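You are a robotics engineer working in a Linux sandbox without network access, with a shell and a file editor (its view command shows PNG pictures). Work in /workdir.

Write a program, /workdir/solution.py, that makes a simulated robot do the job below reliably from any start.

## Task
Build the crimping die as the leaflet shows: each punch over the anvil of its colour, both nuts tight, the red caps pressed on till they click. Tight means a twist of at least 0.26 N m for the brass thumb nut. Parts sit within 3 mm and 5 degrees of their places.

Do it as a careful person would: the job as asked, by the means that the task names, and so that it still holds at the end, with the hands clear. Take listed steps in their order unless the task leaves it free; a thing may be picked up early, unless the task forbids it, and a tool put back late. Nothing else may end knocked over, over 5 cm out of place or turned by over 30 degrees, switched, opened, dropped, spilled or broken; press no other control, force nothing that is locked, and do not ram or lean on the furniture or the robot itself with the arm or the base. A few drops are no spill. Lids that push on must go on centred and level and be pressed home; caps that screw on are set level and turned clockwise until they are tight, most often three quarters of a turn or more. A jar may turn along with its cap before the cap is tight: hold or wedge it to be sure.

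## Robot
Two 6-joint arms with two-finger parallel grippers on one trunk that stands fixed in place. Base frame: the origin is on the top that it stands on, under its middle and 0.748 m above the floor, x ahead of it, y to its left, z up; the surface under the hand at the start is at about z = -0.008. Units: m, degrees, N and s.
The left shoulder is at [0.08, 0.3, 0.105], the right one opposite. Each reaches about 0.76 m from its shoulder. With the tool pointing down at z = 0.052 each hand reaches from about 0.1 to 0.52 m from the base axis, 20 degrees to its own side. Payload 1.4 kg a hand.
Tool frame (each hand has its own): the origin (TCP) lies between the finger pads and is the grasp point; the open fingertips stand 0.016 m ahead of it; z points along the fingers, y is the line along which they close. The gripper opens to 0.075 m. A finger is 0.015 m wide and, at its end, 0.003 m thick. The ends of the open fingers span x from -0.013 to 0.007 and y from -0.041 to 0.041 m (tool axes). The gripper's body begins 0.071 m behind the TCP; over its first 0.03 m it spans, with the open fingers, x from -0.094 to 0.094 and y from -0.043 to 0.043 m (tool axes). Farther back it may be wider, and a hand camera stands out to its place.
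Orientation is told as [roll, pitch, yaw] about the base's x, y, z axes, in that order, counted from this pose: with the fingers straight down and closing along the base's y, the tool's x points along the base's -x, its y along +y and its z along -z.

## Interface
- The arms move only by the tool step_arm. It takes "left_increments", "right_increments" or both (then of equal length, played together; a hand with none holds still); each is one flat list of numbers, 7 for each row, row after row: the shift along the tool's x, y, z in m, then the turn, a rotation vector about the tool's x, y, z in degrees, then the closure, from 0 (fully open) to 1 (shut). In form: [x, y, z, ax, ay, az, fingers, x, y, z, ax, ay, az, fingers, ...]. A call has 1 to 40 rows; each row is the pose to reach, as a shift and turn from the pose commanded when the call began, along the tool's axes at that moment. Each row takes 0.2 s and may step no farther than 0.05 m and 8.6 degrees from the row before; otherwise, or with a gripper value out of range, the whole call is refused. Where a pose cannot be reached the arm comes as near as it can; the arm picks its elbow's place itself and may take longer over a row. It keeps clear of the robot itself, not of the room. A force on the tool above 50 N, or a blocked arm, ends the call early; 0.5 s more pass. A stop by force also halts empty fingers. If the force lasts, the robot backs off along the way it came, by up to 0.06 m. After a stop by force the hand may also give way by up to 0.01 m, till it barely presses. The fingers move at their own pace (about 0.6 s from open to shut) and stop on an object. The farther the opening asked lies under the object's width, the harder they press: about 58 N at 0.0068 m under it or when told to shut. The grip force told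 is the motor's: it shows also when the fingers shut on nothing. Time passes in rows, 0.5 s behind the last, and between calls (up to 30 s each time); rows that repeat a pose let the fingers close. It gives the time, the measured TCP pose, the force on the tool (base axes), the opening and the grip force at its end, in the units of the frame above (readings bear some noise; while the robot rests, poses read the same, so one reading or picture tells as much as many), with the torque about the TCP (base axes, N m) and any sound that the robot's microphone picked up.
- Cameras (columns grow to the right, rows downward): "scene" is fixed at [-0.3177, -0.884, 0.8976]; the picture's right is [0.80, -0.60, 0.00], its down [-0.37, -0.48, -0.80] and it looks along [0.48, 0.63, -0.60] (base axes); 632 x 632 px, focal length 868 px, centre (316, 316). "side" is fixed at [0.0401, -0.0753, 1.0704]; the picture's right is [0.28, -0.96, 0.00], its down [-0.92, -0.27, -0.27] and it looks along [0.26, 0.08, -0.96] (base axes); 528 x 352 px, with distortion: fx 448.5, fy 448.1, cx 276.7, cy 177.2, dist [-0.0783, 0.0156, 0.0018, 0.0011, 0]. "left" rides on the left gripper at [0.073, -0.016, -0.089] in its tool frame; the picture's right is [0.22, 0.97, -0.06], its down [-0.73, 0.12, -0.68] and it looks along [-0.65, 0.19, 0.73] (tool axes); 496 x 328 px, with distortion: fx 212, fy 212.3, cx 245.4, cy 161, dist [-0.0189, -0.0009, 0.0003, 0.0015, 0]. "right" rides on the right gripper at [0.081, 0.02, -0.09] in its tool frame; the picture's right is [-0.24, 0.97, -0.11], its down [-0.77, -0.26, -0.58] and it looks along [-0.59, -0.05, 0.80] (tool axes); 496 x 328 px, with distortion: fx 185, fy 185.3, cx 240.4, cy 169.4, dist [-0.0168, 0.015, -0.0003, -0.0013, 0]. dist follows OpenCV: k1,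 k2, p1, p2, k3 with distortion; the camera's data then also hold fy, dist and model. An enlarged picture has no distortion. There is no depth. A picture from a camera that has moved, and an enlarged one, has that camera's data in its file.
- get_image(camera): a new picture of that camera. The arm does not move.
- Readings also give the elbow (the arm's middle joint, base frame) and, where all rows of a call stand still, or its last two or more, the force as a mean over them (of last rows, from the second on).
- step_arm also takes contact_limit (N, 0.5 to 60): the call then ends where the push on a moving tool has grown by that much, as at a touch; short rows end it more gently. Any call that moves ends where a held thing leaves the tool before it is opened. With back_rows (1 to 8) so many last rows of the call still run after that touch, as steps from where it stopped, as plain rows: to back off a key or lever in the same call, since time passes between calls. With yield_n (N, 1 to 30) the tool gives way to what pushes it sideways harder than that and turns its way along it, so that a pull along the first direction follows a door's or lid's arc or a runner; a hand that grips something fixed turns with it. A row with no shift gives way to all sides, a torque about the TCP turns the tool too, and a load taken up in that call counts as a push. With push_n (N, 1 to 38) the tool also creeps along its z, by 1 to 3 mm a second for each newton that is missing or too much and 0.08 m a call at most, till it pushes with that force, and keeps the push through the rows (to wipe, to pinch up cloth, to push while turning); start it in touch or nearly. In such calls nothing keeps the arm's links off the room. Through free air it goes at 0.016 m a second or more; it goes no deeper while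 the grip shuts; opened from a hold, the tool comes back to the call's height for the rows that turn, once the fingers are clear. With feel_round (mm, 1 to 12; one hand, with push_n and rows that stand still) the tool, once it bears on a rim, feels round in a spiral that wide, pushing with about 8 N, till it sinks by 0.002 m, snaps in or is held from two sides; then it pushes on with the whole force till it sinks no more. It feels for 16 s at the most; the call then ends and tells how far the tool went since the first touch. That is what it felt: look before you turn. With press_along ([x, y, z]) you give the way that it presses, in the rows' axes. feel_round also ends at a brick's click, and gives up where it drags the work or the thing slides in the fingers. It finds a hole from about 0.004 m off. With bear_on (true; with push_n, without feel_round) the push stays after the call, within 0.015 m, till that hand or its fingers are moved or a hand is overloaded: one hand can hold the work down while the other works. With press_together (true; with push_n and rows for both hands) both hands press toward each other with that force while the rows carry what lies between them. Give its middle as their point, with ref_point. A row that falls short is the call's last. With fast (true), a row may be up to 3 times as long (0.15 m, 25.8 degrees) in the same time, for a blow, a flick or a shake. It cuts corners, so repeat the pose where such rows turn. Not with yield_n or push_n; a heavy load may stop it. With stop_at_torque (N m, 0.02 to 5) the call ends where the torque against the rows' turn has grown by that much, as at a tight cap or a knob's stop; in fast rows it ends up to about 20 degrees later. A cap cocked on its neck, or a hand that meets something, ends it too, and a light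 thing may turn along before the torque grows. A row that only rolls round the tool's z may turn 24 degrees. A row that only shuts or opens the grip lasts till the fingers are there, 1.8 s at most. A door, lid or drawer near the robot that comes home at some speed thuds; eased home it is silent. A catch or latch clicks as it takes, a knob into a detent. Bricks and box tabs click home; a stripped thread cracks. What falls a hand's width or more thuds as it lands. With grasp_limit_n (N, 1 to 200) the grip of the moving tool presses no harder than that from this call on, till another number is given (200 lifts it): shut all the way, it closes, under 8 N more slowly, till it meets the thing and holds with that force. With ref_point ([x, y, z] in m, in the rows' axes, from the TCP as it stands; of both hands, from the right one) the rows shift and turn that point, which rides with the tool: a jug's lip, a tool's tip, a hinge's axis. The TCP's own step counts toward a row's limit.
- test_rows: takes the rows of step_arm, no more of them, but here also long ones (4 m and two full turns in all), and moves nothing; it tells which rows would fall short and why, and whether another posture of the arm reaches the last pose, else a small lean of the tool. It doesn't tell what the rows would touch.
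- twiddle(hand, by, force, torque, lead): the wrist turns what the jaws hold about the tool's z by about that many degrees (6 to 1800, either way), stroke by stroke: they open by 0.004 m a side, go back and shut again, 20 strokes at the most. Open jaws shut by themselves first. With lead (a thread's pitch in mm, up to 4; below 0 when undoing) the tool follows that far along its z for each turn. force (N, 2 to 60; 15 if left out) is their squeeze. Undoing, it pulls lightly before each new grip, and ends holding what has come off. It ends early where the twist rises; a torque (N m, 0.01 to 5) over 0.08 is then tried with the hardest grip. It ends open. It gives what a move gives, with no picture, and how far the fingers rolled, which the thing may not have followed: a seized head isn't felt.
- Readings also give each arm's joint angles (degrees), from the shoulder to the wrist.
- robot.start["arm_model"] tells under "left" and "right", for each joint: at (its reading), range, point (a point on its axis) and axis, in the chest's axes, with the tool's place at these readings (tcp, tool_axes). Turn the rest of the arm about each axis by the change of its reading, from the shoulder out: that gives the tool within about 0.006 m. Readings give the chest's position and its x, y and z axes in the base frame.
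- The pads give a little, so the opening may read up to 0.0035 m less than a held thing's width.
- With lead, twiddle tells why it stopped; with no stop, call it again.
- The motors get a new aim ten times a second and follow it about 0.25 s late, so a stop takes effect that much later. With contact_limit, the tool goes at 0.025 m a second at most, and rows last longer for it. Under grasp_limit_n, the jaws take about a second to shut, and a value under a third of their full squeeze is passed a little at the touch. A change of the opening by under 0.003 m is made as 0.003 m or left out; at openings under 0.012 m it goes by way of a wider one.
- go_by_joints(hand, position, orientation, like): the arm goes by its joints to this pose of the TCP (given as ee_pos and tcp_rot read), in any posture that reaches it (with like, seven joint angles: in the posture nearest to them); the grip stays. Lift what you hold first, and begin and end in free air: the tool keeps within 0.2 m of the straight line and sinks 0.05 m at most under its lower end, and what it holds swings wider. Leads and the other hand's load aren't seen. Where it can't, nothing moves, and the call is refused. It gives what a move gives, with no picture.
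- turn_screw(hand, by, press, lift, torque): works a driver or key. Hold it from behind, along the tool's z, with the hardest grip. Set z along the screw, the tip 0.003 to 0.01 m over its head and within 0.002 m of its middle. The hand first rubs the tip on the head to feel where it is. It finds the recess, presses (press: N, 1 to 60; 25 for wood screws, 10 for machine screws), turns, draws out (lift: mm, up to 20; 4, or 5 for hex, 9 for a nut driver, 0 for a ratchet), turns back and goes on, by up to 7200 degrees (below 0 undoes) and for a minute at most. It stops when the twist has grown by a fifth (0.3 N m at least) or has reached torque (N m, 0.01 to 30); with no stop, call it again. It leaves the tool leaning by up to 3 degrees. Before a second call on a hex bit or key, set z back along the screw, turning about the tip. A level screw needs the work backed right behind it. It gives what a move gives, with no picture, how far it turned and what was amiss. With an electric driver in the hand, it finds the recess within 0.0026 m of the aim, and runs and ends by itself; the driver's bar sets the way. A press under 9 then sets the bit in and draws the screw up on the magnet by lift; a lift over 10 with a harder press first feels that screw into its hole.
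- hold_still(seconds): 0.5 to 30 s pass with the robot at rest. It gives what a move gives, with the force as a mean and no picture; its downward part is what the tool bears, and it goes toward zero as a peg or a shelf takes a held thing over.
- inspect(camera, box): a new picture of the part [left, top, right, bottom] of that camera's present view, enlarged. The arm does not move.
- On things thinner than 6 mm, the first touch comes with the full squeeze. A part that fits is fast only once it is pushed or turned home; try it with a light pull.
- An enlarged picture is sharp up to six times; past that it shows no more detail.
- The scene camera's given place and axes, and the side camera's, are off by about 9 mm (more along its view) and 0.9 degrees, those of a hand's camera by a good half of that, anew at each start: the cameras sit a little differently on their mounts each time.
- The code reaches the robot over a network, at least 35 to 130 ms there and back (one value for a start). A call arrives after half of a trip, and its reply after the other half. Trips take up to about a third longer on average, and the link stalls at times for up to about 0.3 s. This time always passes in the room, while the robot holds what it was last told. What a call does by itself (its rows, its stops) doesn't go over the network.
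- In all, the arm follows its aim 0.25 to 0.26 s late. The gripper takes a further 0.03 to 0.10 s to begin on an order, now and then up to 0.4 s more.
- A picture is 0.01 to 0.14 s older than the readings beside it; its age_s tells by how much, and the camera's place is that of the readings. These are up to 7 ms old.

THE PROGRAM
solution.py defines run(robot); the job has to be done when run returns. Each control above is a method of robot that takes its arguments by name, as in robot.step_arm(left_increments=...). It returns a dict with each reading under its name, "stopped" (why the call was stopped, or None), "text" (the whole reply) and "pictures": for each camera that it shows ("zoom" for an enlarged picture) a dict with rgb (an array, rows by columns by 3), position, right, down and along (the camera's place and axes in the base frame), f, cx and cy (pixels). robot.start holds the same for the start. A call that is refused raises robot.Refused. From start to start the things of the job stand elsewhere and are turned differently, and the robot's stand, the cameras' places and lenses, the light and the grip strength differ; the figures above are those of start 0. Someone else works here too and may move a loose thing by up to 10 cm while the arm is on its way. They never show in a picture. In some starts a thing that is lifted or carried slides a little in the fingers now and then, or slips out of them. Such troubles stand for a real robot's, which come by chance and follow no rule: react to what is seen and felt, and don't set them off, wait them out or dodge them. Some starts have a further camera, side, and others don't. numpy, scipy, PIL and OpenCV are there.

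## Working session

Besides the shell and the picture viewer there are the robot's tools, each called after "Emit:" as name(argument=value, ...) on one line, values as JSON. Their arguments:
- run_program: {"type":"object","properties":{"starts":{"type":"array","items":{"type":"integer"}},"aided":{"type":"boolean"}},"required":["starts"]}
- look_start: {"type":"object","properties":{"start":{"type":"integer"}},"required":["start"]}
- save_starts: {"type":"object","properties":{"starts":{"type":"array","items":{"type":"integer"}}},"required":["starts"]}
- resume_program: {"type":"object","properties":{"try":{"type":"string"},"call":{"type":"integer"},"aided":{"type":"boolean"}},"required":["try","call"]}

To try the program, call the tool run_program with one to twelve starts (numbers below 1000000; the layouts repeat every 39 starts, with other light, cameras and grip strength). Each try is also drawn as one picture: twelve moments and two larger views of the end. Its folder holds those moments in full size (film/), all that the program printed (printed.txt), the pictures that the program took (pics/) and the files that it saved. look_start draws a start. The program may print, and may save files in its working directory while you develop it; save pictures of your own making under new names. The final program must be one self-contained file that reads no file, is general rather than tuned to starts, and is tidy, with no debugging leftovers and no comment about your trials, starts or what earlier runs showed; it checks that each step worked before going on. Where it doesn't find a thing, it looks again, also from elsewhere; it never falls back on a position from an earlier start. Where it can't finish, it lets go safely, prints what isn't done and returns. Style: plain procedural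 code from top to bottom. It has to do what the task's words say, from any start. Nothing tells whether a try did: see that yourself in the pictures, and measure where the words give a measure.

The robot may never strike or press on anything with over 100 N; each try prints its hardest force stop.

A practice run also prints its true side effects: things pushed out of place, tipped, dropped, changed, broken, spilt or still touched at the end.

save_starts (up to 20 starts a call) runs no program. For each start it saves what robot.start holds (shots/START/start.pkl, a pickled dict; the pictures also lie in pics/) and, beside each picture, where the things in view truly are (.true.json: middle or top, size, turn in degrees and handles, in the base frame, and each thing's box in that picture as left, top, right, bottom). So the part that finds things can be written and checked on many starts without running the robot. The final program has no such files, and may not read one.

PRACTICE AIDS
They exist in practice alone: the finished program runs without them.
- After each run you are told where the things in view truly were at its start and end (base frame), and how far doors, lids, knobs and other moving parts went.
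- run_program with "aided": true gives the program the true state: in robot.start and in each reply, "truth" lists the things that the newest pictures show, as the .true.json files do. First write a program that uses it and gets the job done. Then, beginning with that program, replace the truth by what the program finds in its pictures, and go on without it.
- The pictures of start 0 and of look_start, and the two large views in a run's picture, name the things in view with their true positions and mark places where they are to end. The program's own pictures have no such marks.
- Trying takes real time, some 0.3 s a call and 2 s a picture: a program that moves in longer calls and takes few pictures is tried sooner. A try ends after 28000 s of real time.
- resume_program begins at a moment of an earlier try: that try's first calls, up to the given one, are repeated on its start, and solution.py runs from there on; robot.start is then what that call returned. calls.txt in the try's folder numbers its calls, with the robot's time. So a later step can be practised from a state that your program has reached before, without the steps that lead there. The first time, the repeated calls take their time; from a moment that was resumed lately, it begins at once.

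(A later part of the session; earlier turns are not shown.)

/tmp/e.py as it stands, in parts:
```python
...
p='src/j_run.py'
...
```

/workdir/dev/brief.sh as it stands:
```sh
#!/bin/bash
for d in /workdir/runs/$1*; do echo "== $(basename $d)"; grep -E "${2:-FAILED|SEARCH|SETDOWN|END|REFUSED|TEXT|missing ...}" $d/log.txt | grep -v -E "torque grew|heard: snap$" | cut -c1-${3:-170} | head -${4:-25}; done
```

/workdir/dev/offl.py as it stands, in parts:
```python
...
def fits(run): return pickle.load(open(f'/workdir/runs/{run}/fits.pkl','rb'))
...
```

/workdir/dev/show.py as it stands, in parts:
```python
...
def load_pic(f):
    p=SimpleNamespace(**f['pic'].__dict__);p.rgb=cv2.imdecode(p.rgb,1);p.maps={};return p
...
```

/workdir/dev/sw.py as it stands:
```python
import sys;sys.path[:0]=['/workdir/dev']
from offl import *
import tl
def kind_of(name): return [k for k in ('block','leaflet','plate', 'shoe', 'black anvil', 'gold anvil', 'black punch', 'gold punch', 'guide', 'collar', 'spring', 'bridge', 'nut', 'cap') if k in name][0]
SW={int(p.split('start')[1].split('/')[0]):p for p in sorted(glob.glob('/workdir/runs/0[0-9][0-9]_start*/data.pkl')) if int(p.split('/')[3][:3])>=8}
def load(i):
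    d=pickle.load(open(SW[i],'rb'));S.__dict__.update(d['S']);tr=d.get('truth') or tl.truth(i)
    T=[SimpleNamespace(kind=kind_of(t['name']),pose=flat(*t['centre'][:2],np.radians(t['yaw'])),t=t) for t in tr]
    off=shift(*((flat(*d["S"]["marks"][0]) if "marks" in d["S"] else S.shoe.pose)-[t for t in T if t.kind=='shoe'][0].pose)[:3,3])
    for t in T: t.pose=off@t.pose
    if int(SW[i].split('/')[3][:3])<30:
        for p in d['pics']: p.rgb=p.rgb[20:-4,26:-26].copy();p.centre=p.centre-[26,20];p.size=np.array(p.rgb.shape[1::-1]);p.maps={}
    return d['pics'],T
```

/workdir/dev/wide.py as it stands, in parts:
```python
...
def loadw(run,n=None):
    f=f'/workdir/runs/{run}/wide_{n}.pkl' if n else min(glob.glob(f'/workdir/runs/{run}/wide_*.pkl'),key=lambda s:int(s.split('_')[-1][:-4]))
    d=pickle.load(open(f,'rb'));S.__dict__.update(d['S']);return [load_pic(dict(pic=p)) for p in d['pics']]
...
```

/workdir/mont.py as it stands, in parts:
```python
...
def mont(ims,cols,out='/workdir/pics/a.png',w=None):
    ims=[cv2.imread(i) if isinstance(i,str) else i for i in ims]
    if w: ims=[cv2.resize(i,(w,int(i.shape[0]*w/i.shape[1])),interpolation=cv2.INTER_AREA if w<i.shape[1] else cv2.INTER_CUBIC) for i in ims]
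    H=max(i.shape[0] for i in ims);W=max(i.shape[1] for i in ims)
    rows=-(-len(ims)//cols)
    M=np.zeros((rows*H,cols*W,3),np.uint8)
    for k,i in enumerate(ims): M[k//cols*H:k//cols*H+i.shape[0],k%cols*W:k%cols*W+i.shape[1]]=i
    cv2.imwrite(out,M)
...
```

Emit:
run_program(starts=[7,17,0,5,10,12,13,6])

```text
start 7: the program ran to its end; ended at 1178 s after 884 calls; force stops 0; side effects: none; picture: runs/033_start7/film.png
truly, at the start (base frame, m): die shoe middle [0.307, 0.175, 0.041], turned 82.0 degrees; black anvil middle [0.11, 0.065, 0.008], turned 161.0 degrees; black punch middle [0.325, 0.006, 0.013], turned 39.0 degrees; gold anvil middle [0.287, 0.429, 0.008], turned -2.0 degrees; gold punch middle [0.301, -0.071, 0.013], turned -70.0 degrees; white terminal guide middle [0.223, 0.417, 0.002], turned -151.0 degrees; stop collar middle [0.189, 0.121, 0.002], turned 137.0 degrees; green die spring middle [0.203, 0.617, 0.009], turned -148.0 degrees; stop collar middle [0.485, 0.483, 0.002], turned 128.0 degrees; green die spring middle [0.417, 0.342, 0.009], turned -53.0 degrees; blue punch plate middle [0.436, 0.234, 0.013], turned -96.0 degrees; clamp bridge middle [0.117, -0.168, 0.007], turned 174.0 degrees; brass thumb nut middle [0.239, -0.013, 0.002], turned 19.0 degrees; red pillar cap middle [0.416, -0.113, 0.0], turned 153.0 degrees; red pillar cap middle [0.144, 0.514, 0.0], turned -90.0 degrees; leaflet middle [0.588, 0.072, 0.117], turned -84.0 degrees
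truly, at the end (base frame, m): die shoe middle [0.308, 0.175, 0.041], turned 82.0 degrees; black anvil middle [0.306, 0.162, 0.02], turned -98.0 degrees; black punch middle [0.306, 0.162, 0.068], turned -98.0 degrees; gold anvil middle [0.309, 0.188, 0.02], turned -99.0 degrees; gold punch middle [0.31, 0.188, 0.068], turned -99.0 degrees; white terminal guide middle [0.34, 0.171, 0.021], turned 82.0 degrees; stop collar middle [0.298, 0.111, 0.021], turned 150.0 degrees; green die spring middle [0.298, 0.111, 0.046], turned 103.0 degrees; stop collar middle [0.317, 0.239, 0.021], turned 68.0 degrees; green die spring middle [0.317, 0.239, 0.046], turned -22.0 degrees; blue punch plate middle [0.308, 0.175, 0.082], turned -99.0 degrees; clamp bridge middle [0.308, 0.175, 0.09], turned -99.0 degrees; brass thumb nut middle [0.302, 0.141, 0.103], turned -96.0 degrees; red pillar cap middle [0.317, 0.239, 0.087], turned 103.0 degrees; brass thumb nut middle [0.313, 0.209, 0.103], turned -150.0 degrees; red pillar cap middle [0.298, 0.111, 0.087], turned 119.0 degrees
The die is built.

start 17: the program ran to its end; ended at 540 s after 572 calls; force stops 0; side effects: none; picture: runs/033_start17/film.png
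truly, at the start (base frame, m): die shoe middle [0.004, -0.468, 0.043], turned 9.0 degrees; black anvil middle [0.282, 0.045, 0.009], turned 77.0 degrees; black punch middle [0.402, -0.273, 0.014], turned -173.0 degrees; gold anvil middle [0.027, 0.088, 0.009], turned 142.0 degrees; gold punch middle [0.253, -0.478, 0.014], turned 72.0 degrees; white terminal guide middle [0.509, -0.45, 0.002], turned -23.0 degrees; stop collar middle [0.221, -0.356, 0.002], turned 124.0 degrees; green die spring middle [0.369, -0.085, 0.01], turned 90.0 degrees; stop collar middle [0.216, -0.224, 0.002], turned 161.0 degrees; green die spring middle [0.309, 0.001, 0.01], turned -79.0 degrees; blue punch plate middle [0.306, -0.316, 0.014], turned -73.0 degrees; clamp bridge middle [0.36, 0.088, 0.007], turned 125.0 degrees; brass thumb nut middle [0.307, -0.607, 0.002], turned -21.0 degrees; red pillar cap middle [0.261, -0.552, 0.0], turned -35.0 degrees; brass thumb nut middle [0.292, 0.123, 0.002], turned 109.0 degrees; red pillar cap middle [0.091, -0.091, 0.0], turned 44.0 degrees
truly, at the end (base frame, m): die shoe middle [0.004, -0.468, 0.043], turned 9.0 degrees; black anvil middle [-0.009, -0.47, 0.021], turned -170.0 degrees; black punch middle [0.402, -0.273, 0.014], turned -173.0 degrees; gold anvil middle [0.027, 0.088, 0.009], turned 142.0 degrees; gold punch middle [0.253, -0.478, 0.014], turned 72.0 degrees; white terminal guide middle [0.509, -0.45, 0.002], turned -23.0 degrees; stop collar middle [0.221, -0.356, 0.002], turned 124.0 degrees; green die spring middle [0.369, -0.085, 0.01], turned 90.0 degrees; stop collar middle [0.216, -0.224, 0.002], turned 161.0 degrees; green die spring middle [0.309, 0.001, 0.01], turned -79.0 degrees; blue punch plate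 middle [0.306, -0.316, 0.014], turned -73.0 degrees; clamp bridge middle [0.36, 0.088, 0.007], turned 125.0 degrees; brass thumb nut middle [0.307, -0.607, 0.002], turned -21.0 degrees; red pillar cap middle [0.261, -0.552, 0.0], turned -35.0 degrees; brass thumb nut middle [0.292, 0.123, 0.002], turned 109.0 degrees; red pillar cap middle [0.091, -0.091, 0.0], turned 44.0 degrees
Not done: gold anvil, guide, collar, collar, spring, spring, plate, black punch, gold punch, bridge, nut, nut, cap, cap

start 0: the program ran to its end; ended at 1099 s after 1194 calls; force stops 0; side effects: none; picture: runs/033_start0/film.png
truly, at the start (base frame, m): die shoe middle [0.282, -0.013, 0.043], turned -95.0 degrees; black anvil middle [0.314, 0.403, 0.008], turned -134.0 degrees; black punch middle [0.437, -0.226, 0.013], turned 137.0 degrees; gold anvil middle [0.374, 0.22, 0.008], turned -53.0 degrees; gold punch middle [0.535, -0.215, 0.013], turned -7.0 degrees; white terminal guide middle [0.308, 0.192, 0.001], turned -68.0 degrees; stop collar middle [0.141, 0.14, 0.001], turned 162.0 degrees; green die spring middle [0.238, 0.181, 0.009], turned 164.0 degrees; stop collar middle [0.177, 0.069, 0.001], turned -36.0 degrees; green die spring middle [0.27, 0.114, 0.009], turned 8.0 degrees; blue punch plate middle [0.383, -0.074, 0.013], turned 84.0 degrees; clamp bridge middle [0.371, -0.415, 0.006], turned -62.0 degrees; brass thumb nut middle [0.321, 0.114, 0.001], turned -58.0 degrees; red pillar cap middle [0.144, -0.069, -0.001], turned 71.0 degrees; brass thumb nut middle [0.242, -0.207, 0.001], turned -78.0 degrees; red pillar cap middle [0.259, -0.137, -0.001], turned 137.0 degrees
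truly, at the end (base frame, m): die shoe middle [0.369, -0.085, 0.043], turned -143.0 degrees; black anvil middle [0.381, -0.076, 0.02], turned 37.0 degrees; black punch middle [0.381, -0.077, 0.072], turned -143.0 degrees; gold anvil middle [0.357, -0.094, 0.02], turned -143.0 degrees; gold punch middle [0.358, -0.094, 0.072], turned 37.0 degrees; white terminal guide middle [0.348, -0.057, 0.022], turned -143.0 degrees; stop collar middle [0.313, -0.127, 0.022], turned -38.0 degrees; green die spring middle [0.425, -0.043, 0.048], turned 92.0 degrees; stop collar middle [0.425, -0.043, 0.022], turned 22.0 degrees; green die spring middle [0.313, -0.128, 0.048], turned -57.0 degrees; blue punch plate middle [0.369, -0.085, 0.087], turned 37.0 degrees; clamp bridge middle [0.368, -0.085, 0.096], turned 37.0 degrees; brass thumb nut middle [0.399, -0.063, 0.11], turned -132.0 degrees; red pillar cap middle [0.144, -0.069, -0.001], turned 71.0 degrees; brass thumb nut middle [0.407, -0.014, 0.025], turned -154.0 degrees; red pillar cap middle [0.259, -0.137, -0.001], turned 137.0 degrees
Not done: nut, cap, cap

start 5: the program ran to its end; ended at 1042 s after 822 calls; force stops 0; side effects: none; picture: runs/033_start5/film.png
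truly, at the start (base frame, m): die shoe middle [0.238, 0.134, 0.046], turned 157.0 degrees; black anvil middle [0.387, 0.019, 0.012], turned -56.0 degrees; black punch middle [0.081, 0.04, 0.016], turned 129.0 degrees; gold anvil middle [0.234, 0.285, 0.012], turned 50.0 degrees; gold punch middle [0.42, -0.153, 0.016], turned -24.0 degrees; stop collar middle [0.453, 0.053, 0.004], turned 29.0 degrees; green die spring middle [0.144, 0.273, 0.013], turned -161.0 degrees; stop collar middle [0.194, -0.251, 0.004], turned 0.0 degrees; green die spring middle [0.229, 0.228, 0.013], turned 64.0 degrees; blue punch plate middle [0.396, 0.332, 0.017], turned 92.0 degrees; clamp bridge middle [0.309, -0.071, 0.01], turned 141.0 degrees; brass thumb nut middle [0.25, -0.162, 0.004], turned 41.0 degrees; red pillar cap middle [0.249, 0.358, 0.002], turned -64.0 degrees; brass thumb nut middle [0.33, 0.588, 0.004], turned 84.0 degrees; red pillar cap middle [0.341, 0.201, 0.002], turned -131.0 degrees; leaflet middle [0.605, 0.18, 0.124], turned -84.0 degrees
truly, at the end (base frame, m): die shoe middle [0.239, 0.134, 0.046], turned 157.0 degrees; black anvil middle [0.252, 0.129, 0.024], turned 157.0 degrees; black punch middle [0.252, 0.128, 0.075], turned 156.0 degrees; gold anvil middle [0.225, 0.14, 0.024], turned -23.0 degrees; gold punch middle [0.226, 0.139, 0.075], turned -24.0 degrees; white terminal guide middle [0.253, 0.166, 0.025], turned 156.0 degrees; stop collar middle [0.303, 0.106, 0.025], turned -163.0 degrees; green die spring middle [0.175, 0.161, 0.051], turned -116.0 degrees; stop collar middle [0.175, 0.162, 0.025], turned 2.0 degrees; green die spring middle [0.302, 0.106, 0.051], turned -13.0 degrees; blue punch plate middle [0.239, 0.134, 0.09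], turned -24.0 degrees; clamp bridge middle [0.239, 0.134, 0.099], turned 156.0 degrees; brass thumb nut middle [0.205, 0.149, 0.112], turned -51.0 degrees; red pillar cap middle [0.175, 0.161, 0.096], turned -113.0 degrees; brass thumb nut middle [0.272, 0.119, 0.112], turned 123.0 degrees; red pillar cap middle [0.302, 0.107, 0.096], turned -151.0 degrees
The die is built.

start 10: the program ran to its end; ended at 1200 s after 913 calls; force stops 0; side effects: none; picture: runs/033_start10/film.png
truly, at the start (base frame, m): die shoe middle [0.345, 0.003, 0.042], turned -63.0 degrees; black anvil middle [0.437, 0.361, 0.007], turned 62.0 degrees; black punch middle [0.124, -0.113, 0.011], turned 161.0 degrees; gold anvil middle [0.438, 0.267, 0.007], turned 2.0 degrees; gold punch middle [0.3, -0.269, 0.011], turned 168.0 degrees; white terminal guide middle [0.227, 0.016, 0.0], turned -94.0 degrees; stop collar middle [0.283, 0.328, 0.0], turned -85.0 degrees; green die spring middle [0.294, 0.377, 0.008], turned 139.0 degrees; stop collar middle [0.148, 0.223, 0.0], turned 103.0 degrees; green die spring middle [0.366, 0.357, 0.008], turned -101.0 degrees; blue punch plate middle [0.34, 0.216, 0.012], turned 103.0 degrees; clamp bridge middle [0.185, -0.142, 0.005], turned 77.0 degrees; brass thumb nut middle [0.275, -0.212, 0.0], turned -104.0 degrees; red pillar cap middle [0.367, -0.37, -0.002], turned -136.0 degrees; brass thumb nut middle [0.376, -0.243, 0.0], turned -21.0 degrees; red pillar cap middle [0.5, -0.305, -0.002], turned -87.0 degrees
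truly, at the end (base frame, m): die shoe middle [0.345, 0.003, 0.042], turned -63.0 degrees; black anvil middle [0.338, 0.016, 0.019], turned -63.0 degrees; black punch middle [0.338, 0.017, 0.071], turned 116.0 degrees; gold anvil middle [0.351, -0.01, 0.019], turned -63.0 degrees; gold punch middle [0.351, -0.009, 0.071], turned 116.0 degrees; white terminal guide middle [0.314, -0.013, 0.02], turned -63.0 degrees; stop collar middle [0.313, 0.066, 0.02], turned -151.0 degrees; green die spring middle [0.377, -0.06, 0.047], turned -41.0 degrees; green die spring middle [0.313, 0.066, 0.047], turned -163.0 degrees; blue punch plate middle [0.345, 0.003, 0.086], turned 116.0 degrees; clamp bridge middle [0.345, 0.003, 0.095], turned 116.0 degrees; brass thumb nut middle [0.328, 0.036, 0.108], turned 144.0 degrees; red pillar cap middle [0.313, 0.065, 0.092], turned -8.0 degrees; brass thumb nut middle [0.361, -0.03, 0.108], turned -58.0 degrees; red pillar cap middle [0.376, -0.059, 0.092], turned 162.0 degrees; wooden punch block middle [0.437, -0.167, 0.01], turned -84.0 degrees
The die is built.

start 12: the program ran to its end; ended at 1132 s after 854 calls; force stops 0; side effects: none; picture: runs/033_start12/film.png
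truly, at the start (base frame, m): die shoe middle [0.233, 0.003, 0.043], turned -134.0 degrees; black anvil middle [0.303, 0.145, 0.01], turned 30.0 degrees; black punch middle [0.417, 0.092, 0.014], turned -10.0 degrees; gold anvil middle [0.364, 0.322, 0.01], turned -3.0 degrees; gold punch middle [0.323, -0.19, 0.014], turned -45.0 degrees; white terminal guide middle [0.198, 0.335, 0.003], turned -140.0 degrees; stop collar middle [0.329, -0.144, 0.003], turned -173.0 degrees; green die spring middle [0.404, 0.132, 0.011], turned 82.0 degrees; stop collar middle [0.335, 0.114, 0.003], turned 58.0 degrees; green die spring middle [0.448, 0.183, 0.011], turned 28.0 degrees; blue punch plate middle [0.445, -0.018, 0.014], turned 82.0 degrees; clamp bridge middle [0.218, -0.312, 0.008], turned 36.0 degrees; brass thumb nut middle [0.151, -0.467, 0.003], turned -178.0 degrees; red pillar cap middle [0.185, 0.142, 0.001], turned 115.0 degrees; brass thumb nut middle [0.269, -0.163, 0.003], turned 28.0 degrees; red pillar cap middle [0.067, -0.129, 0.001], turned 80.0 degrees
truly, at the end (base frame, m): die shoe middle [0.233, 0.003, 0.043], turned -134.0 degrees; black anvil middle [0.243, 0.013, 0.021], turned 45.0 degrees; black punch middle [0.243, 0.013, 0.07], turned -135.0 degrees; gold anvil middle [0.224, -0.006, 0.021], turned -134.0 degrees; gold punch middle [0.224, -0.006, 0.07], turned 45.0 degrees; white terminal guide middle [0.209, 0.026, 0.022], turned -134.0 degrees; stop collar middle [0.187, -0.044, 0.022], turned -136.0 degrees; green die spring middle [0.187, -0.044, 0.047], turned 88.0 degrees; stop collar middle [0.28, 0.05, 0.022], turned 70.0 degrees; green die spring middle [0.28, 0.051, 0.047], turned 6.0 degrees; blue punch plate middle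 [0.233, 0.003, 0.084], turned 45.0 degrees; clamp bridge middle [0.234, 0.003, 0.093], turned 45.0 degrees; brass thumb nut middle [0.258, 0.028, 0.105], turned 74.0 degrees; red pillar cap middle [0.279, 0.05, 0.09], turned 90.0 degrees; brass thumb nut middle [0.209, -0.022, 0.105], turned -72.0 degrees; red pillar cap middle [0.187, -0.044, 0.09], turned -55.0 degrees
The die is built.

start 13: the program ran to its end; ended at 1322 s after 1160 calls; force stops 0; side effects: none; picture: runs/033_start13/film.png
truly, at the start (base frame, m): die shoe middle [0.265, -0.101, 0.04], turned -92.0 degrees; black anvil middle [0.347, 0.151, 0.007], turned -155.0 degrees; black punch middle [0.108, -0.083, 0.012], turned 159.0 degrees; gold anvil middle [0.058, 0.147, 0.007], turned -42.0 degrees; gold punch middle [0.291, -0.255, 0.012], turned 119.0 degrees; white terminal guide middle [0.41, 0.133, 0.001], turned -57.0 degrees; stop collar middle [0.141, 0.08, 0.001], turned 98.0 degrees; green die spring middle [0.362, -0.123, 0.008], turned -13.0 degrees; stop collar middle [0.149, -0.393, 0.001], turned 34.0 degrees; green die spring middle [0.547, 0.266, 0.008], turned -3.0 degrees; blue punch plate middle [0.284, 0.117, 0.012], turned 99.0 degrees; clamp bridge middle [0.215, -0.428, 0.005], turned 71.0 degrees; brass thumb nut middle [0.261, -0.431, 0.001], turned -71.0 degrees; red pillar cap middle [0.413, -0.092, -0.001], turned -26.0 degrees; brass thumb nut middle [0.35, -0.214, 0.001], turned 73.0 degrees; red pillar cap middle [0.126, -0.196, -0.001], turned -152.0 degrees
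truly, at the end (base frame, m): die shoe middle [0.265, -0.101, 0.04], turned -92.0 degrees; black anvil middle [0.265, -0.087, 0.019], turned 88.0 degrees; black punch middle [0.265, -0.087, 0.068], turned 88.0 degrees; gold anvil middle [0.264, -0.114, 0.019], turned -92.0 degrees; gold punch middle [0.264, -0.114, 0.068], turned -92.0 degrees; white terminal guide middle [0.232, -0.1, 0.02], turned -92.0 degrees; stop collar middle [0.267, -0.035, 0.02], turned 49.0 degrees; green die spring middle [0.267, -0.035, 0.045], turned 31.0 degrees; stop collar middle [0.262, -0.166, 0.02], turned 173.0 degrees; green die spring middle [0.263, -0.167, 0.045], turned -69.0 degrees; blue punch plate middle [0.265, -0.1, 0.082], turned 88.0 degrees; clamp bridge middle [0.265, -0.101, 0.09], turned -93.0 degrees; brass thumb nut middle [0.263, -0.135, 0.103], turned -113.0 degrees; red pillar cap middle [0.267, -0.035, 0.088], turned 28.0 degrees; brass thumb nut middle [0.266, -0.066, 0.103], turned 17.0 degrees; red pillar cap middle [0.263, -0.166, 0.088], turned 125.0 degrees
The die is built.

start 6: the program ran to its end; ended at 717 s after 906 calls; force stops 0; side effects: none; picture: runs/033_start6/film.png
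truly, at the start (base frame, m): die shoe middle [0.326, 0.163, 0.039], turned -90.0 degrees; black anvil middle [0.232, 0.135, 0.006], turned -56.0 degrees; black punch middle [0.235, 0.247, 0.01], turned -13.0 degrees; gold anvil middle [0.336, 0.375, 0.006], turned -160.0 degrees; gold punch middle [0.241, -0.103, 0.01], turned -141.0 degrees; white terminal guide middle [0.182, 0.579, -0.001], turned -36.0 degrees; stop collar middle [0.403, 0.609, -0.001], turned 159.0 degrees; green die spring middle [0.323, 0.495, 0.007], turned -119.0 degrees; stop collar middle [0.378, 0.285, -0.001], turned 7.0 degrees; green die spring middle [0.134, 0.412, 0.007], turned -74.0 degrees; blue punch plate middle [0.423, 0.494, 0.011], turned -94.0 degrees; clamp bridge middle [0.124, -0.075, 0.004], turned -106.0 degrees; brass thumb nut middle [0.171, 0.126, -0.001], turned 146.0 degrees; red pillar cap middle [0.18, -0.181, -0.003], turned 154.0 degrees; brass thumb nut middle [0.3, -0.121, -0.001], turned -13.0 degrees; red pillar cap middle [0.345, -0.23, -0.003], turned -5.0 degrees
truly, at the end (base frame, m): die shoe middle [0.326, 0.163, 0.039], turned -90.0 degrees; black anvil middle [0.325, 0.176, 0.018], turned -90.0 degrees; black punch middle [0.326, 0.177, 0.067], turned -90.0 degrees; gold anvil middle [0.325, 0.15, 0.018], turned 90.0 degrees; gold punch middle [0.241, -0.103, 0.01], turned -141.0 degrees; white terminal guide middle [0.292, 0.163, 0.018], turned 91.0 degrees; stop collar middle [0.326, 0.229, 0.018], turned 79.0 degrees; green die spring middle [0.325, 0.229, 0.044], turned -174.0 degrees; stop collar middle [0.327, 0.096, 0.018], turned -25.0 degrees; green die spring middle [0.326, 0.096, 0.044], turned -89.0 degrees; blue punch plate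 middle [0.326, 0.163, 0.081], turned 90.0 degrees; clamp bridge middle [0.124, -0.075, 0.004], turned -106.0 degrees; brass thumb nut middle [0.171, 0.126, -0.001], turned 146.0 degrees; red pillar cap middle [0.18, -0.181, -0.003], turned 154.0 degrees; brass thumb nut middle [0.3, -0.121, -0.001], turned -13.0 degrees; red pillar cap middle [0.345, -0.23, -0.003], turned -5.0 degrees
Not done: black punch, gold punch, bridge, nut, nut, cap, cap
```

```bash
cd /workdir; dev/brief.sh 033
```

```text
== 033_start0
325   FAILED take
327 SEARCH collar(138,146,-149)
351   TEXT test_rows left hand would fall short: row 6, 7, 8, 9, 10, 11, 12, 13, 14 (row 6: the arm would meet the robot's body; short by 0.015 m and 15.0 degrees; anothe
351   FAILED admitted
352   TEXT test_rows left hand would fall short: row 6, 7, 8, 9, 10, 11, 12, 13, 14 (row 6: the arm would meet the robot's body; short by 0.024 m and 28.0 degrees; anothe
352   FAILED admitted
353   TEXT test_rows left hand would fall short: row 5, 6, 7, 8, 9, 10, 11, 12, 13, 14 (row 5: the arm would meet the robot's body; short by 0.009 m and 7.0 degrees; anot
353   FAILED admitted
354   TEXT test_rows left hand would fall short: row 5, 6, 7, 8, 9, 10, 11, 12, 13, 14 (row 5: the arm would meet the robot's body; short by 0.019 m and 18.0 degrees; ano
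354   FAILED admitted
355   TEXT test_rows left hand would fall short: row 6, 7, 8, 9, 10, 11, 12, 13, 14 (row 6: the arm would meet the robot's body; short by 0.027 m and 28.0 degrees; anothe
355   FAILED admitted
356   TEXT test_rows left hand would fall short: row 5, 6, 7, 8, 9, 10, 11, 12, 13, 14 (row 5: the arm would meet the robot's body; short by 0.01 m and 8.0 degrees; anoth
356   FAILED admitted
599   FAILED seated
600 SEARCH nut(281,18,-95)
709   FAILED follow
729   FAILED take
730 SEARCH nut(195,70,-102 tilt 179)
755   TEXT test_rows right hand would fall short: row 7, 8, 9, 10, 11, 12, 13, 14 (row 7: joint 6 at its end (1 is at the shoulder); short by 0.062 m and 158.0 degrees; a
755   FAILED admitted
768 SETDOWN
775 SEARCH nut(411,-21,14 tilt 101)
799 FOUND [] missing ['nut']
807 FOUND [] missing ['nut']
== 033_start10
519   FAILED slide_home
537   FAILED slide_home
585   FAILED take
586 SEARCH nut(265,-212,-73)
702   FAILED follow
830   FAILED follow
913 END 15 1987 45 1200
== 033_start12
525 SETDOWN
654   FAILED follow
768   FAILED follow
854 END 15 2060 43 1132
== 033_start13
269   TEXT test_rows left hand would fall short: row 8, 9, 10 (row 8: the arm would meet the robot's body; short by 0.004 m and 0.0 degrees; another posture of the arm re
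269   FAILED admitted
271   TEXT test_rows right hand would fall short: row 8, 9, 10, 11, 12, 13, 14 (row 8: joint 4 at its end (1 is at the shoulder); short by 0.093 m and 200.0 degrees; anot
271   FAILED admitted
272   TEXT test_rows left hand would fall short: row 8, 9, 10, 11 (row 8: the arm would meet the robot's body; short by 0.011 m and 3.0 degrees; another posture of the ar
272   FAILED admitted
273   TEXT test_rows left hand would fall short: row 8, 9, 10, 11, 12, 13 (row 8: the arm would meet the robot's body; short by 0.065 m and 322.0 degrees; another posture
273   FAILED admitted
285 SETDOWN
330 SETDOWN
338 SEARCH guide(381,49,89 tilt 102)
361 FOUND ['guide(381,99,-90 tilt 179) 0.96'] missing ['plate']
369 FOUND [] missing ['plate']
378 FOUND [] missing ['plate']
578 SETDOWN
586 SEARCH guide(221,88,89 tilt 102)
621 SETDOWN
628 SEARCH guide(420,-9,135 tilt 11)
980   FAILED follow
1077   FAILED follow
1160 END 15 2091 62 1322
== 033_start17
285   TEXT test_rows right hand would fall short: row 7 (row 7: joint 6 at its end (1 is at the shoulder); short by 0.087 m and 259.0 degrees; another posture of the arm 
302   TEXT test_rows left hand would fall short: row 6, 7, 8, 9, 10, 11, 12, 13, 14 (row 6: joint 6 at its end (1 is at the shoulder); short by 0.05 m and 163.0 degrees; 
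302   FAILED admitted
303   TEXT test_rows left hand would fall short: row 6, 7, 8, 9, 10, 11, 12, 13, 14 (row 6: joint 6 at its end (1 is at the shoulder); short by 0.049 m and 162.0 degrees;
303   FAILED admitted
303   FAILED plan_stopover
303 SEARCH gold anvil(18,89,141)
326   FAILED plan_stopover
326 SEARCH gold anvil(20,86,141)
349   FAILED plan_stopover
349 SEARCH gold anvil(18,87,141)
372   FAILED plan_stopover
372 SEARCH gold anvil(18,86,141)
394   FAILED plan_stopover
394 SEARCH gold anvil(19,86,141)
416   FAILED plan_stopover
416 SEARCH gold anvil(18,88,141)
437   FAILED plan_stopover
437 SEARCH gold anvil(19,87,141)
460   FAILED plan_stopover
460 SEARCH gold anvil(20,86,141)
481   FAILED plan_stopover
481 SEARCH gold anvil(19,87,142)
502   FAILED plan_stopover
502 SEARCH gold anvil(19,86,141)
== 033_start5
630   FAILED follow
737   FAILED follow
822 END 15 1755 43 1042
== 033_start6
487   FAILED seated
488 SEARCH black punch(316,178,-89)
511 FOUND [] missing ['black punch']
520 FOUND [] missing ['black punch']
528 FOUND [] missing ['black punch']
714 FOUND [] missing ['black punch']
902 FOUND [] missing ['black punch']
906 END 8 779 54 716
== 033_start7
516   TEXT step_arm left hand out of reach, approached as far as the arm can: row 4 (row 4: the arm would meet the robot's body; short by 0.007 m and 0.0 degrees)
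517   FAILED follow
517   FAILED take
519 SEARCH bridge(115,-167,-5)
545   TEXT test_rows left hand would fall short: row 8, 9, 10, 11, 12 (row 8: the arm would meet the robot's body; short by 0.008 m and 0.0 degrees; another posture of th
545   FAILED admitted
557 SETDOWN
685   FAILED follow
801   FAILED follow
884 END 15 2091 49 1178
```

```bash
cd /workdir; grep -n "" runs/033_start0/log.txt | sed -n '/CHECKPOINT before nut/,$p' | cut -d: -f2- | cut -c1-190 | head -90; echo; sed -n '/CHECKPOINT before black punch/,$p' runs/033_start6/log.txt | cut -c1-170
```

```text
573 CHECKPOINT before nut
574 JOB nut(236,-211,54) right cost 1.8 width 24.6 lean 0 [ 31.  -1. 132.  46.   0.   8.]
576   fit#110 nut q 0.74 shown 1.01 [ 1.4  -0.58 -0.77 -0.03 -0.05  1.89]
578   fit#111 nut q 0.67 shown 1.00 [-1.25  0.13 -0.11 -0.08 -0.02 -0.7 ]
584   fit#112 nut held q 0.66 shown 0.72 [ 0.07 -0.31 -0.22  0.36 -0.25  0.  ]
585   width 0.0245 58.3
587   fit#113 shoe q 0.78 shown 0.37 [-0.81 -0.61 -0.17 -0.08  0.01  0.04]
588   fit#114 nut held q 0.68 shown 0.73 [-0.02  0.08  0.03  0.21 -0.   -0.02]
589    at [ 1.85  0.93 17.57] lag -2.6 [-0.6, -0.7, -1.3] 0.0245
590   fit#115 nut held q 0.68 shown 0.73 [-0.01  0.03 -0.03 -0.    0.01 -0.03]
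591   fit#116 shoe q 0.78 shown 0.37 [ 0.02 -0.15 -0.06 -0.04 -0.   -0.  ]
591   fit#117 plate q 0.90 shown 0.50 [-0.26 -0.04 -0.17 -0.05  0.02  0.2 ]
592   fit#118 plate q 0.83 shown 0.13 [-0.31 -0.22  0.48  0.16  0.04 -0.06]
593    at [-0.09  0.22 13.76] lag -1.1 [0.7, -0.3, -1.4] 0.0245
594    at [-0.77  0.3  11.53] lag -2.1 [0.9, 1.4, 0.7] 0.0245
595    at [-1.07 -0.14  7.12] lag 1.6 [3.1, 2.7, 4.0] 0.0245
596    at [-1.34 -0.24  7.49] lag 2.0 [4.7, 5.4, 3.9] 0.0245
599   fit#119 nut q 0.11 shown 0.91 [-1.35  1.39 -1.82  0.3  -1.2   0.3 ]
599   FAILED seated
600 SEARCH nut(281,18,-95)
624   fit#120 nut q 0.87 shown 1.00 [ 0.89 -1.65 -1.01  0.1  -0.07 -0.33]
624   fit#121 nut q 1.00 shown 1.00 [-0.19 -0.43 -0.56  0.   -0.   -0.04]
624   fit#122 nut q 0.94 shown 1.00 [-0.17 -1.3  -0.45  0.06 -0.03  0.12]
624 FOUND ['nut(195,70,167 tilt 179) 0.90'] missing []
624 JOB nut(319,108,166) left cost 1.9 width 24.6 lean 0 [-31.  24. 103.  55.   3.  43.]
626   fit#123 nut q 0.71 shown 1.00 [-0.6  -0.45 -0.14  0.03 -0.05  0.14]
628   fit#124 nut q 0.64 shown 1.00 [ 0.38 -0.32  0.1  -0.04 -0.07  5.58]
634   fit#125 nut held q 0.67 shown 0.69 [-0.04  1.    0.31  0.17 -0.06  0.02]
635   width 0.0241 57.7
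637   fit#126 shoe q 1.00 shown 0.16 [ 1.18  0.76  0.11  0.01 -0.05  0.04]
638   fit#127 nut held q 0.70 shown 0.69 [-0.01 -0.11  0.16  0.26  0.01  0.01]
639    at [-1.9  -0.37 17.95] lag -2.3 [-2.3, 0.4, -1.3] 0.0241
640   fit#128 nut held q 0.65 shown 0.69 [-0.07  0.16 -0.15 -0.    0.02  0.02]
641   fit#129 shoe q 1.00 shown 0.15 [ 0.41 -0.3   0.27  0.01 -0.07 -0.08]
641   fit#130 plate q 0.89 shown 0.27 [ 0.53  0.24  0.15 -0.03 -0.   -0.06]
642   fit#131 plate q 0.72 shown 0.15 [ 0.18  0.05  0.1  -0.01  0.02 -0.  ]
643    at [-0.61  1.02 12.71] lag -1.8 [3.7, -3.8, 2.3] 0.0241
644    at [ 0.07  0.77 12.32] lag -1.8 [0.9, -0.6, 1.2] 0.0241
645    at [-1.67 -0.1   3.91] lag -1.6 [0.8, -0.2, 1.8] 0.0241
646    at [-1.39 -0.17  3.76] lag -1.8 [-2.7, 1.6, -2.9] 0.0241
649   fit#132 nut q 0.66 shown 1.00 [-1.03 -0.41 -1.62 -0.16  0.48  1.4 ]
653   fit#133 shoe q 0.94 shown 0.43 [-1.36 -1.5  -0.29 -0.04  0.12  0.12]
654   fit#134 shoe q 0.95 shown 0.46 [-0.1   0.07 -0.02 -0.01  0.06 -0.01]
654   fit#135 plate q 0.87 shown 0.54 [-0.68 -0.03 -0.68  0.2   0.05 -0.06]
655   fit#136 plate q 0.87 shown 0.05 [-0.09  0.19 -0.18  0.13 -0.01 -0.03]
661    twist 0.03 0.03 0.0245
667    twist 0.06 0.07 0.0238
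673    twist 0.07 0.10 0.0241
679    twist 0.09 0.06 0.0245
685    twist 0.05 0.02 0.0245
691    twist 0.13 0.08 0.0241
697    twist 0.14 0.05 0.0238
703    twist 0.13 0.09 0.0245
708   TEXT step_arm stopped in row 12 (right hand): the torque grew by the amount asked; the commanded pose is now the measured one
709   FAILED follow
709 DRAW right 30 lean 7
712    twist 0.08 0.04 0.0353
714    twist 0.23 0.15 0.0238
715    twist 0.33 0.23 0.0238
716    twist 0.34 0.27 0.0238
717    twist 0.39 0.30 0.0238
718    twist 0.44 0.33 0.0238
719    twist 0.46 0.38 0.0238
720    twist 0.53 0.42 0.0238
721    twist 0.58 0.44 0.0238
722    twist 0.60 0.51 0.0238
723    twist 0.66 0.59 0.0238
726 CHECKPOINT before nut
727 JOB nut(195,70,167 tilt 179) right cost 4.1 width 24.6 lean 32 [ 90.  38.  90.  56. -31.  75.]
729   fit#137 nut q 0.53 shown 1.00 [0.41 1.11 0.49 0.01 0.04 1.35]
729   FAILED take
729   width 0.0389 0.0
730 SEARCH nut(195,70,-102 tilt 179)
753 FOUND ['nut(194,69,129 tilt 179) 0.84'] missing []
755   TEXT test_rows right hand would fall short: row 7, 8, 9, 10, 11, 12, 13, 14 (row 7: joint 6 at its end (1 is at the shoulder); short by 0.062 m and 158.0 degrees; another posture of th
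755   FAILED admitted
756 JOB nut(194,69,129 tilt 179) left cost 4.4 width 24.6 lean 32 [-79.  31. 103.  70.  25. -46.]
759   fit#138 nut q 0.66 shown 1.00 [-0.45 -1.73  0.99 -0.03  0.09 -0.38]
761   fit#139 nut q 0.59 shown 1.00 [ 0.06 -0.    0.98 -0.14 -0.12 -0.74]
767   fit#140 nut held q 0.62 shown 0.81 [ 0.17 -0.46 -0.74 -0.08 -0.02  0.  ]
768   width 0.0245 58.5
768 SETDOWN
770   fit#141 nut held q 0.70 shown 0.81 [ 0.01 -0.16 -1.39  0.07  0.09  0.06]
775 SEARCH nut(411,-21,14 tilt 101)
799 FOUND [] missing ['nut']
807 FOUND [] missing ['nut']
815 FOUND [] missing ['nut']
1002 FOUND [] missing ['nut']
1190 FOUND [] missing ['nut']
1194 END 12 1364 73 1099

460 CHECKPOINT before black punch
461 JOB black punch(225,247,168) left cost 2.2 width 21.5 lean 0 [-16.  -7. 131.  55.  -1.   3.]
463   fit#72 black punch q 0.69 shown 1.00 [-0.54  0.14  0.88  0.07  0.84 -0.1 ]
465   fit#73 black punch q 0.75 shown 1.00 [-0.22  0.72  0.34  0.1   1.1   0.11]
471   fit#74 black punch held q 0.90 shown 0.82 [ 0.23  0.05 -0.83 -0.03  0.4  -0.08]
472   width 0.0203 57.5
474   fit#75 shoe q 0.96 shown 0.32 [ 0.45  0.71 -0.02  0.13  0.09  0.08]
475   fit#76 black punch held q 0.83 shown 0.75 [ 1.1   0.23 -0.52  0.14 -0.99  0.2 ]
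476    at [ 0.41  0.72 43.72] lag 2.1 [0.7, -0.2, 1.6] 0.0203
477   fit#77 black punch held q 0.84 shown 0.75 [-0.03  0.23  0.07  0.09 -0.01  0.25]
478   fit#78 shoe q 0.96 shown 0.35 [-0.31 -0.01 -0.15  0.11  0.11  0.04]
478   fit#79 plate q 0.89 shown 0.62 [-0.51  0.18 -0.03 -0.03 -0.01 -0.21]
479   fit#80 plate q 0.83 shown 0.32 [ 0.05  0.04  0.01  0.1  -0.14 -0.01]
480    at [ 0.13 -0.74 32.79] lag 1.2 [1.7, -0.2, 0.2] 0.0203
481    at [-0.18 -0.64 30.99] lag -1.3 [3.2, -1.7, 0.6] 0.0203
482    at [-0.53 -1.18 24.69] lag -0.4 [-1.0, 1.3, -1.9] 0.0203
484    at [ 0.66  0.43 -1.61] lag 0.9 [0.5, 0.5, -0.3] 0.0203
487   fit#81 black punch q 0.83 shown 0.62 [-3.9   0.47  0.77  1.1   3.37  0.2 ]
487   FAILED seated
488 SEARCH black punch(316,178,-89)
511 FOUND [] missing ['black punch']
520 FOUND [] missing ['black punch']
528 FOUND [] missing ['black punch']
714 FOUND [] missing ['black punch']
902 FOUND [] missing ['black punch']
906 END 8 779 54 716
```

View /workdir/runs/033_start0/film.png

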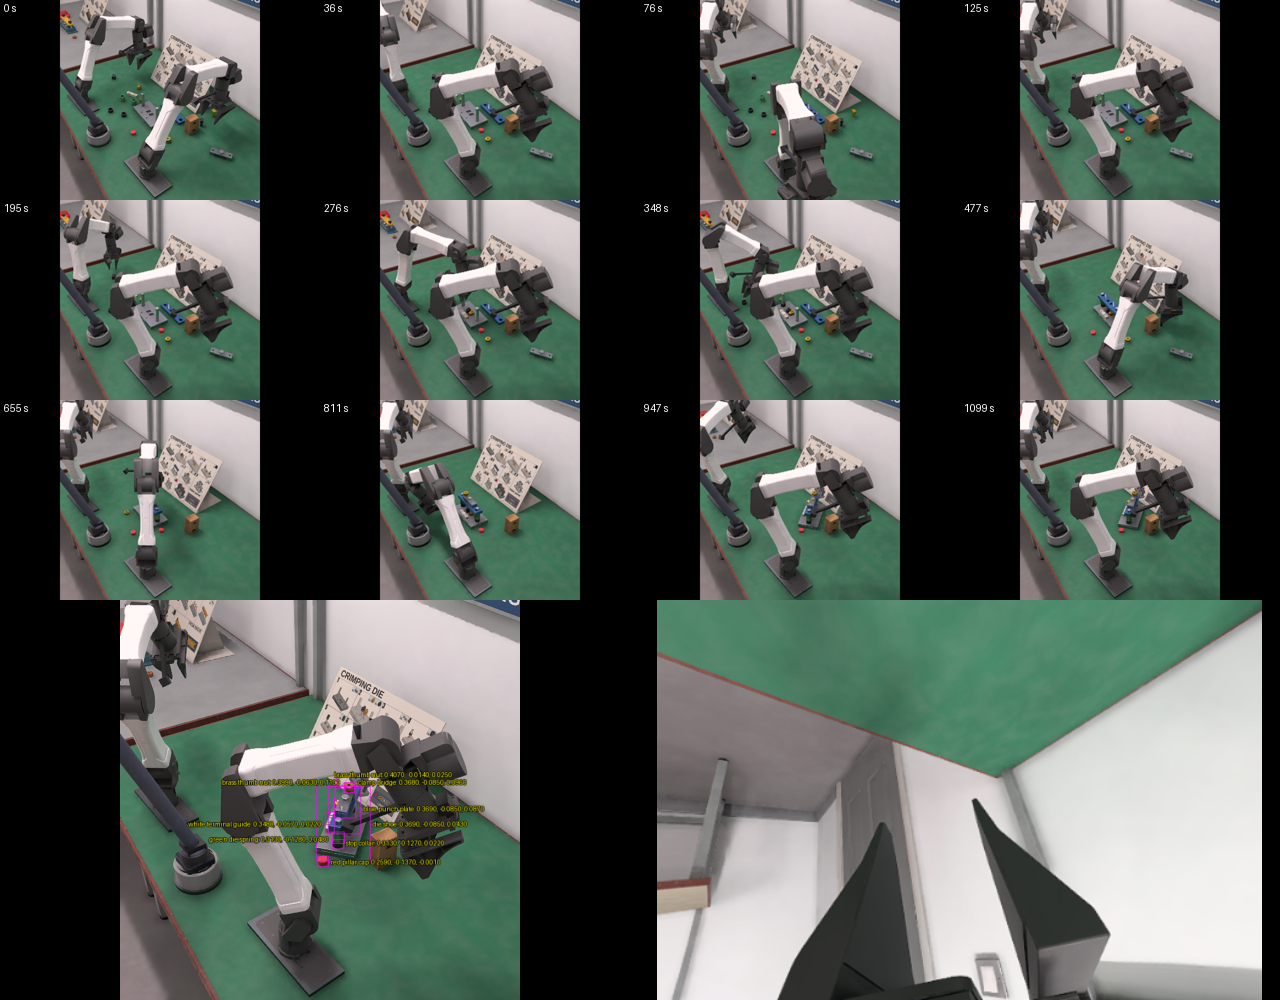

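```bash
cd /workdir; sed -n '726,731p;753,778p' runs/033_start0/calls.txt | cut -c1-150; cat > /tmp/v.py <<'E'
import sys;sys.path[:0]=['/workdir/dev']
from wide import *
ims=[]
for n in (753,799):
    pics=loadw('033_start0',n); ims+=[p.rgb[...,::-1] for p in pics[:3]]
F=fits('033_start0')
ims+=[load_pic(F[i]).rgb[...,::-1] for i in (138,140,141)]
mont(ims,3,w=500)
E
python3 /tmp/v.py
```

```text
726 805.8 s step_arm
727 806.9 s test_rows
728 809.9 s step_arm
729 810.0 s inspect
730 811.0 s step_arm
731 815.8 s step_arm
753 825.6 s inspect
754 830.2 s step_arm
755 830.2 s test_rows
756 831.3 s test_rows
757 836.4 s step_arm
758 838.3 s step_arm
759 838.4 s inspect
760 840.0 s step_arm
761 840.0 s inspect
762 841.0 s step_arm
763 842.0 s step_arm
764 842.8 s step_arm
765 843.9 s step_arm
766 845.1 s step_arm
767 845.1 s inspect
768 847.0 s step_arm
769 852.0 s step_arm
770 852.0 s inspect
771 854.0 s step_arm
772 855.2 s step_arm
773 856.4 s step_arm
774 857.5 s step_arm
775 859.3 s step_arm
776 863.9 s step_arm
777 868.5 s step_arm
778 870.7 s step_arm
```

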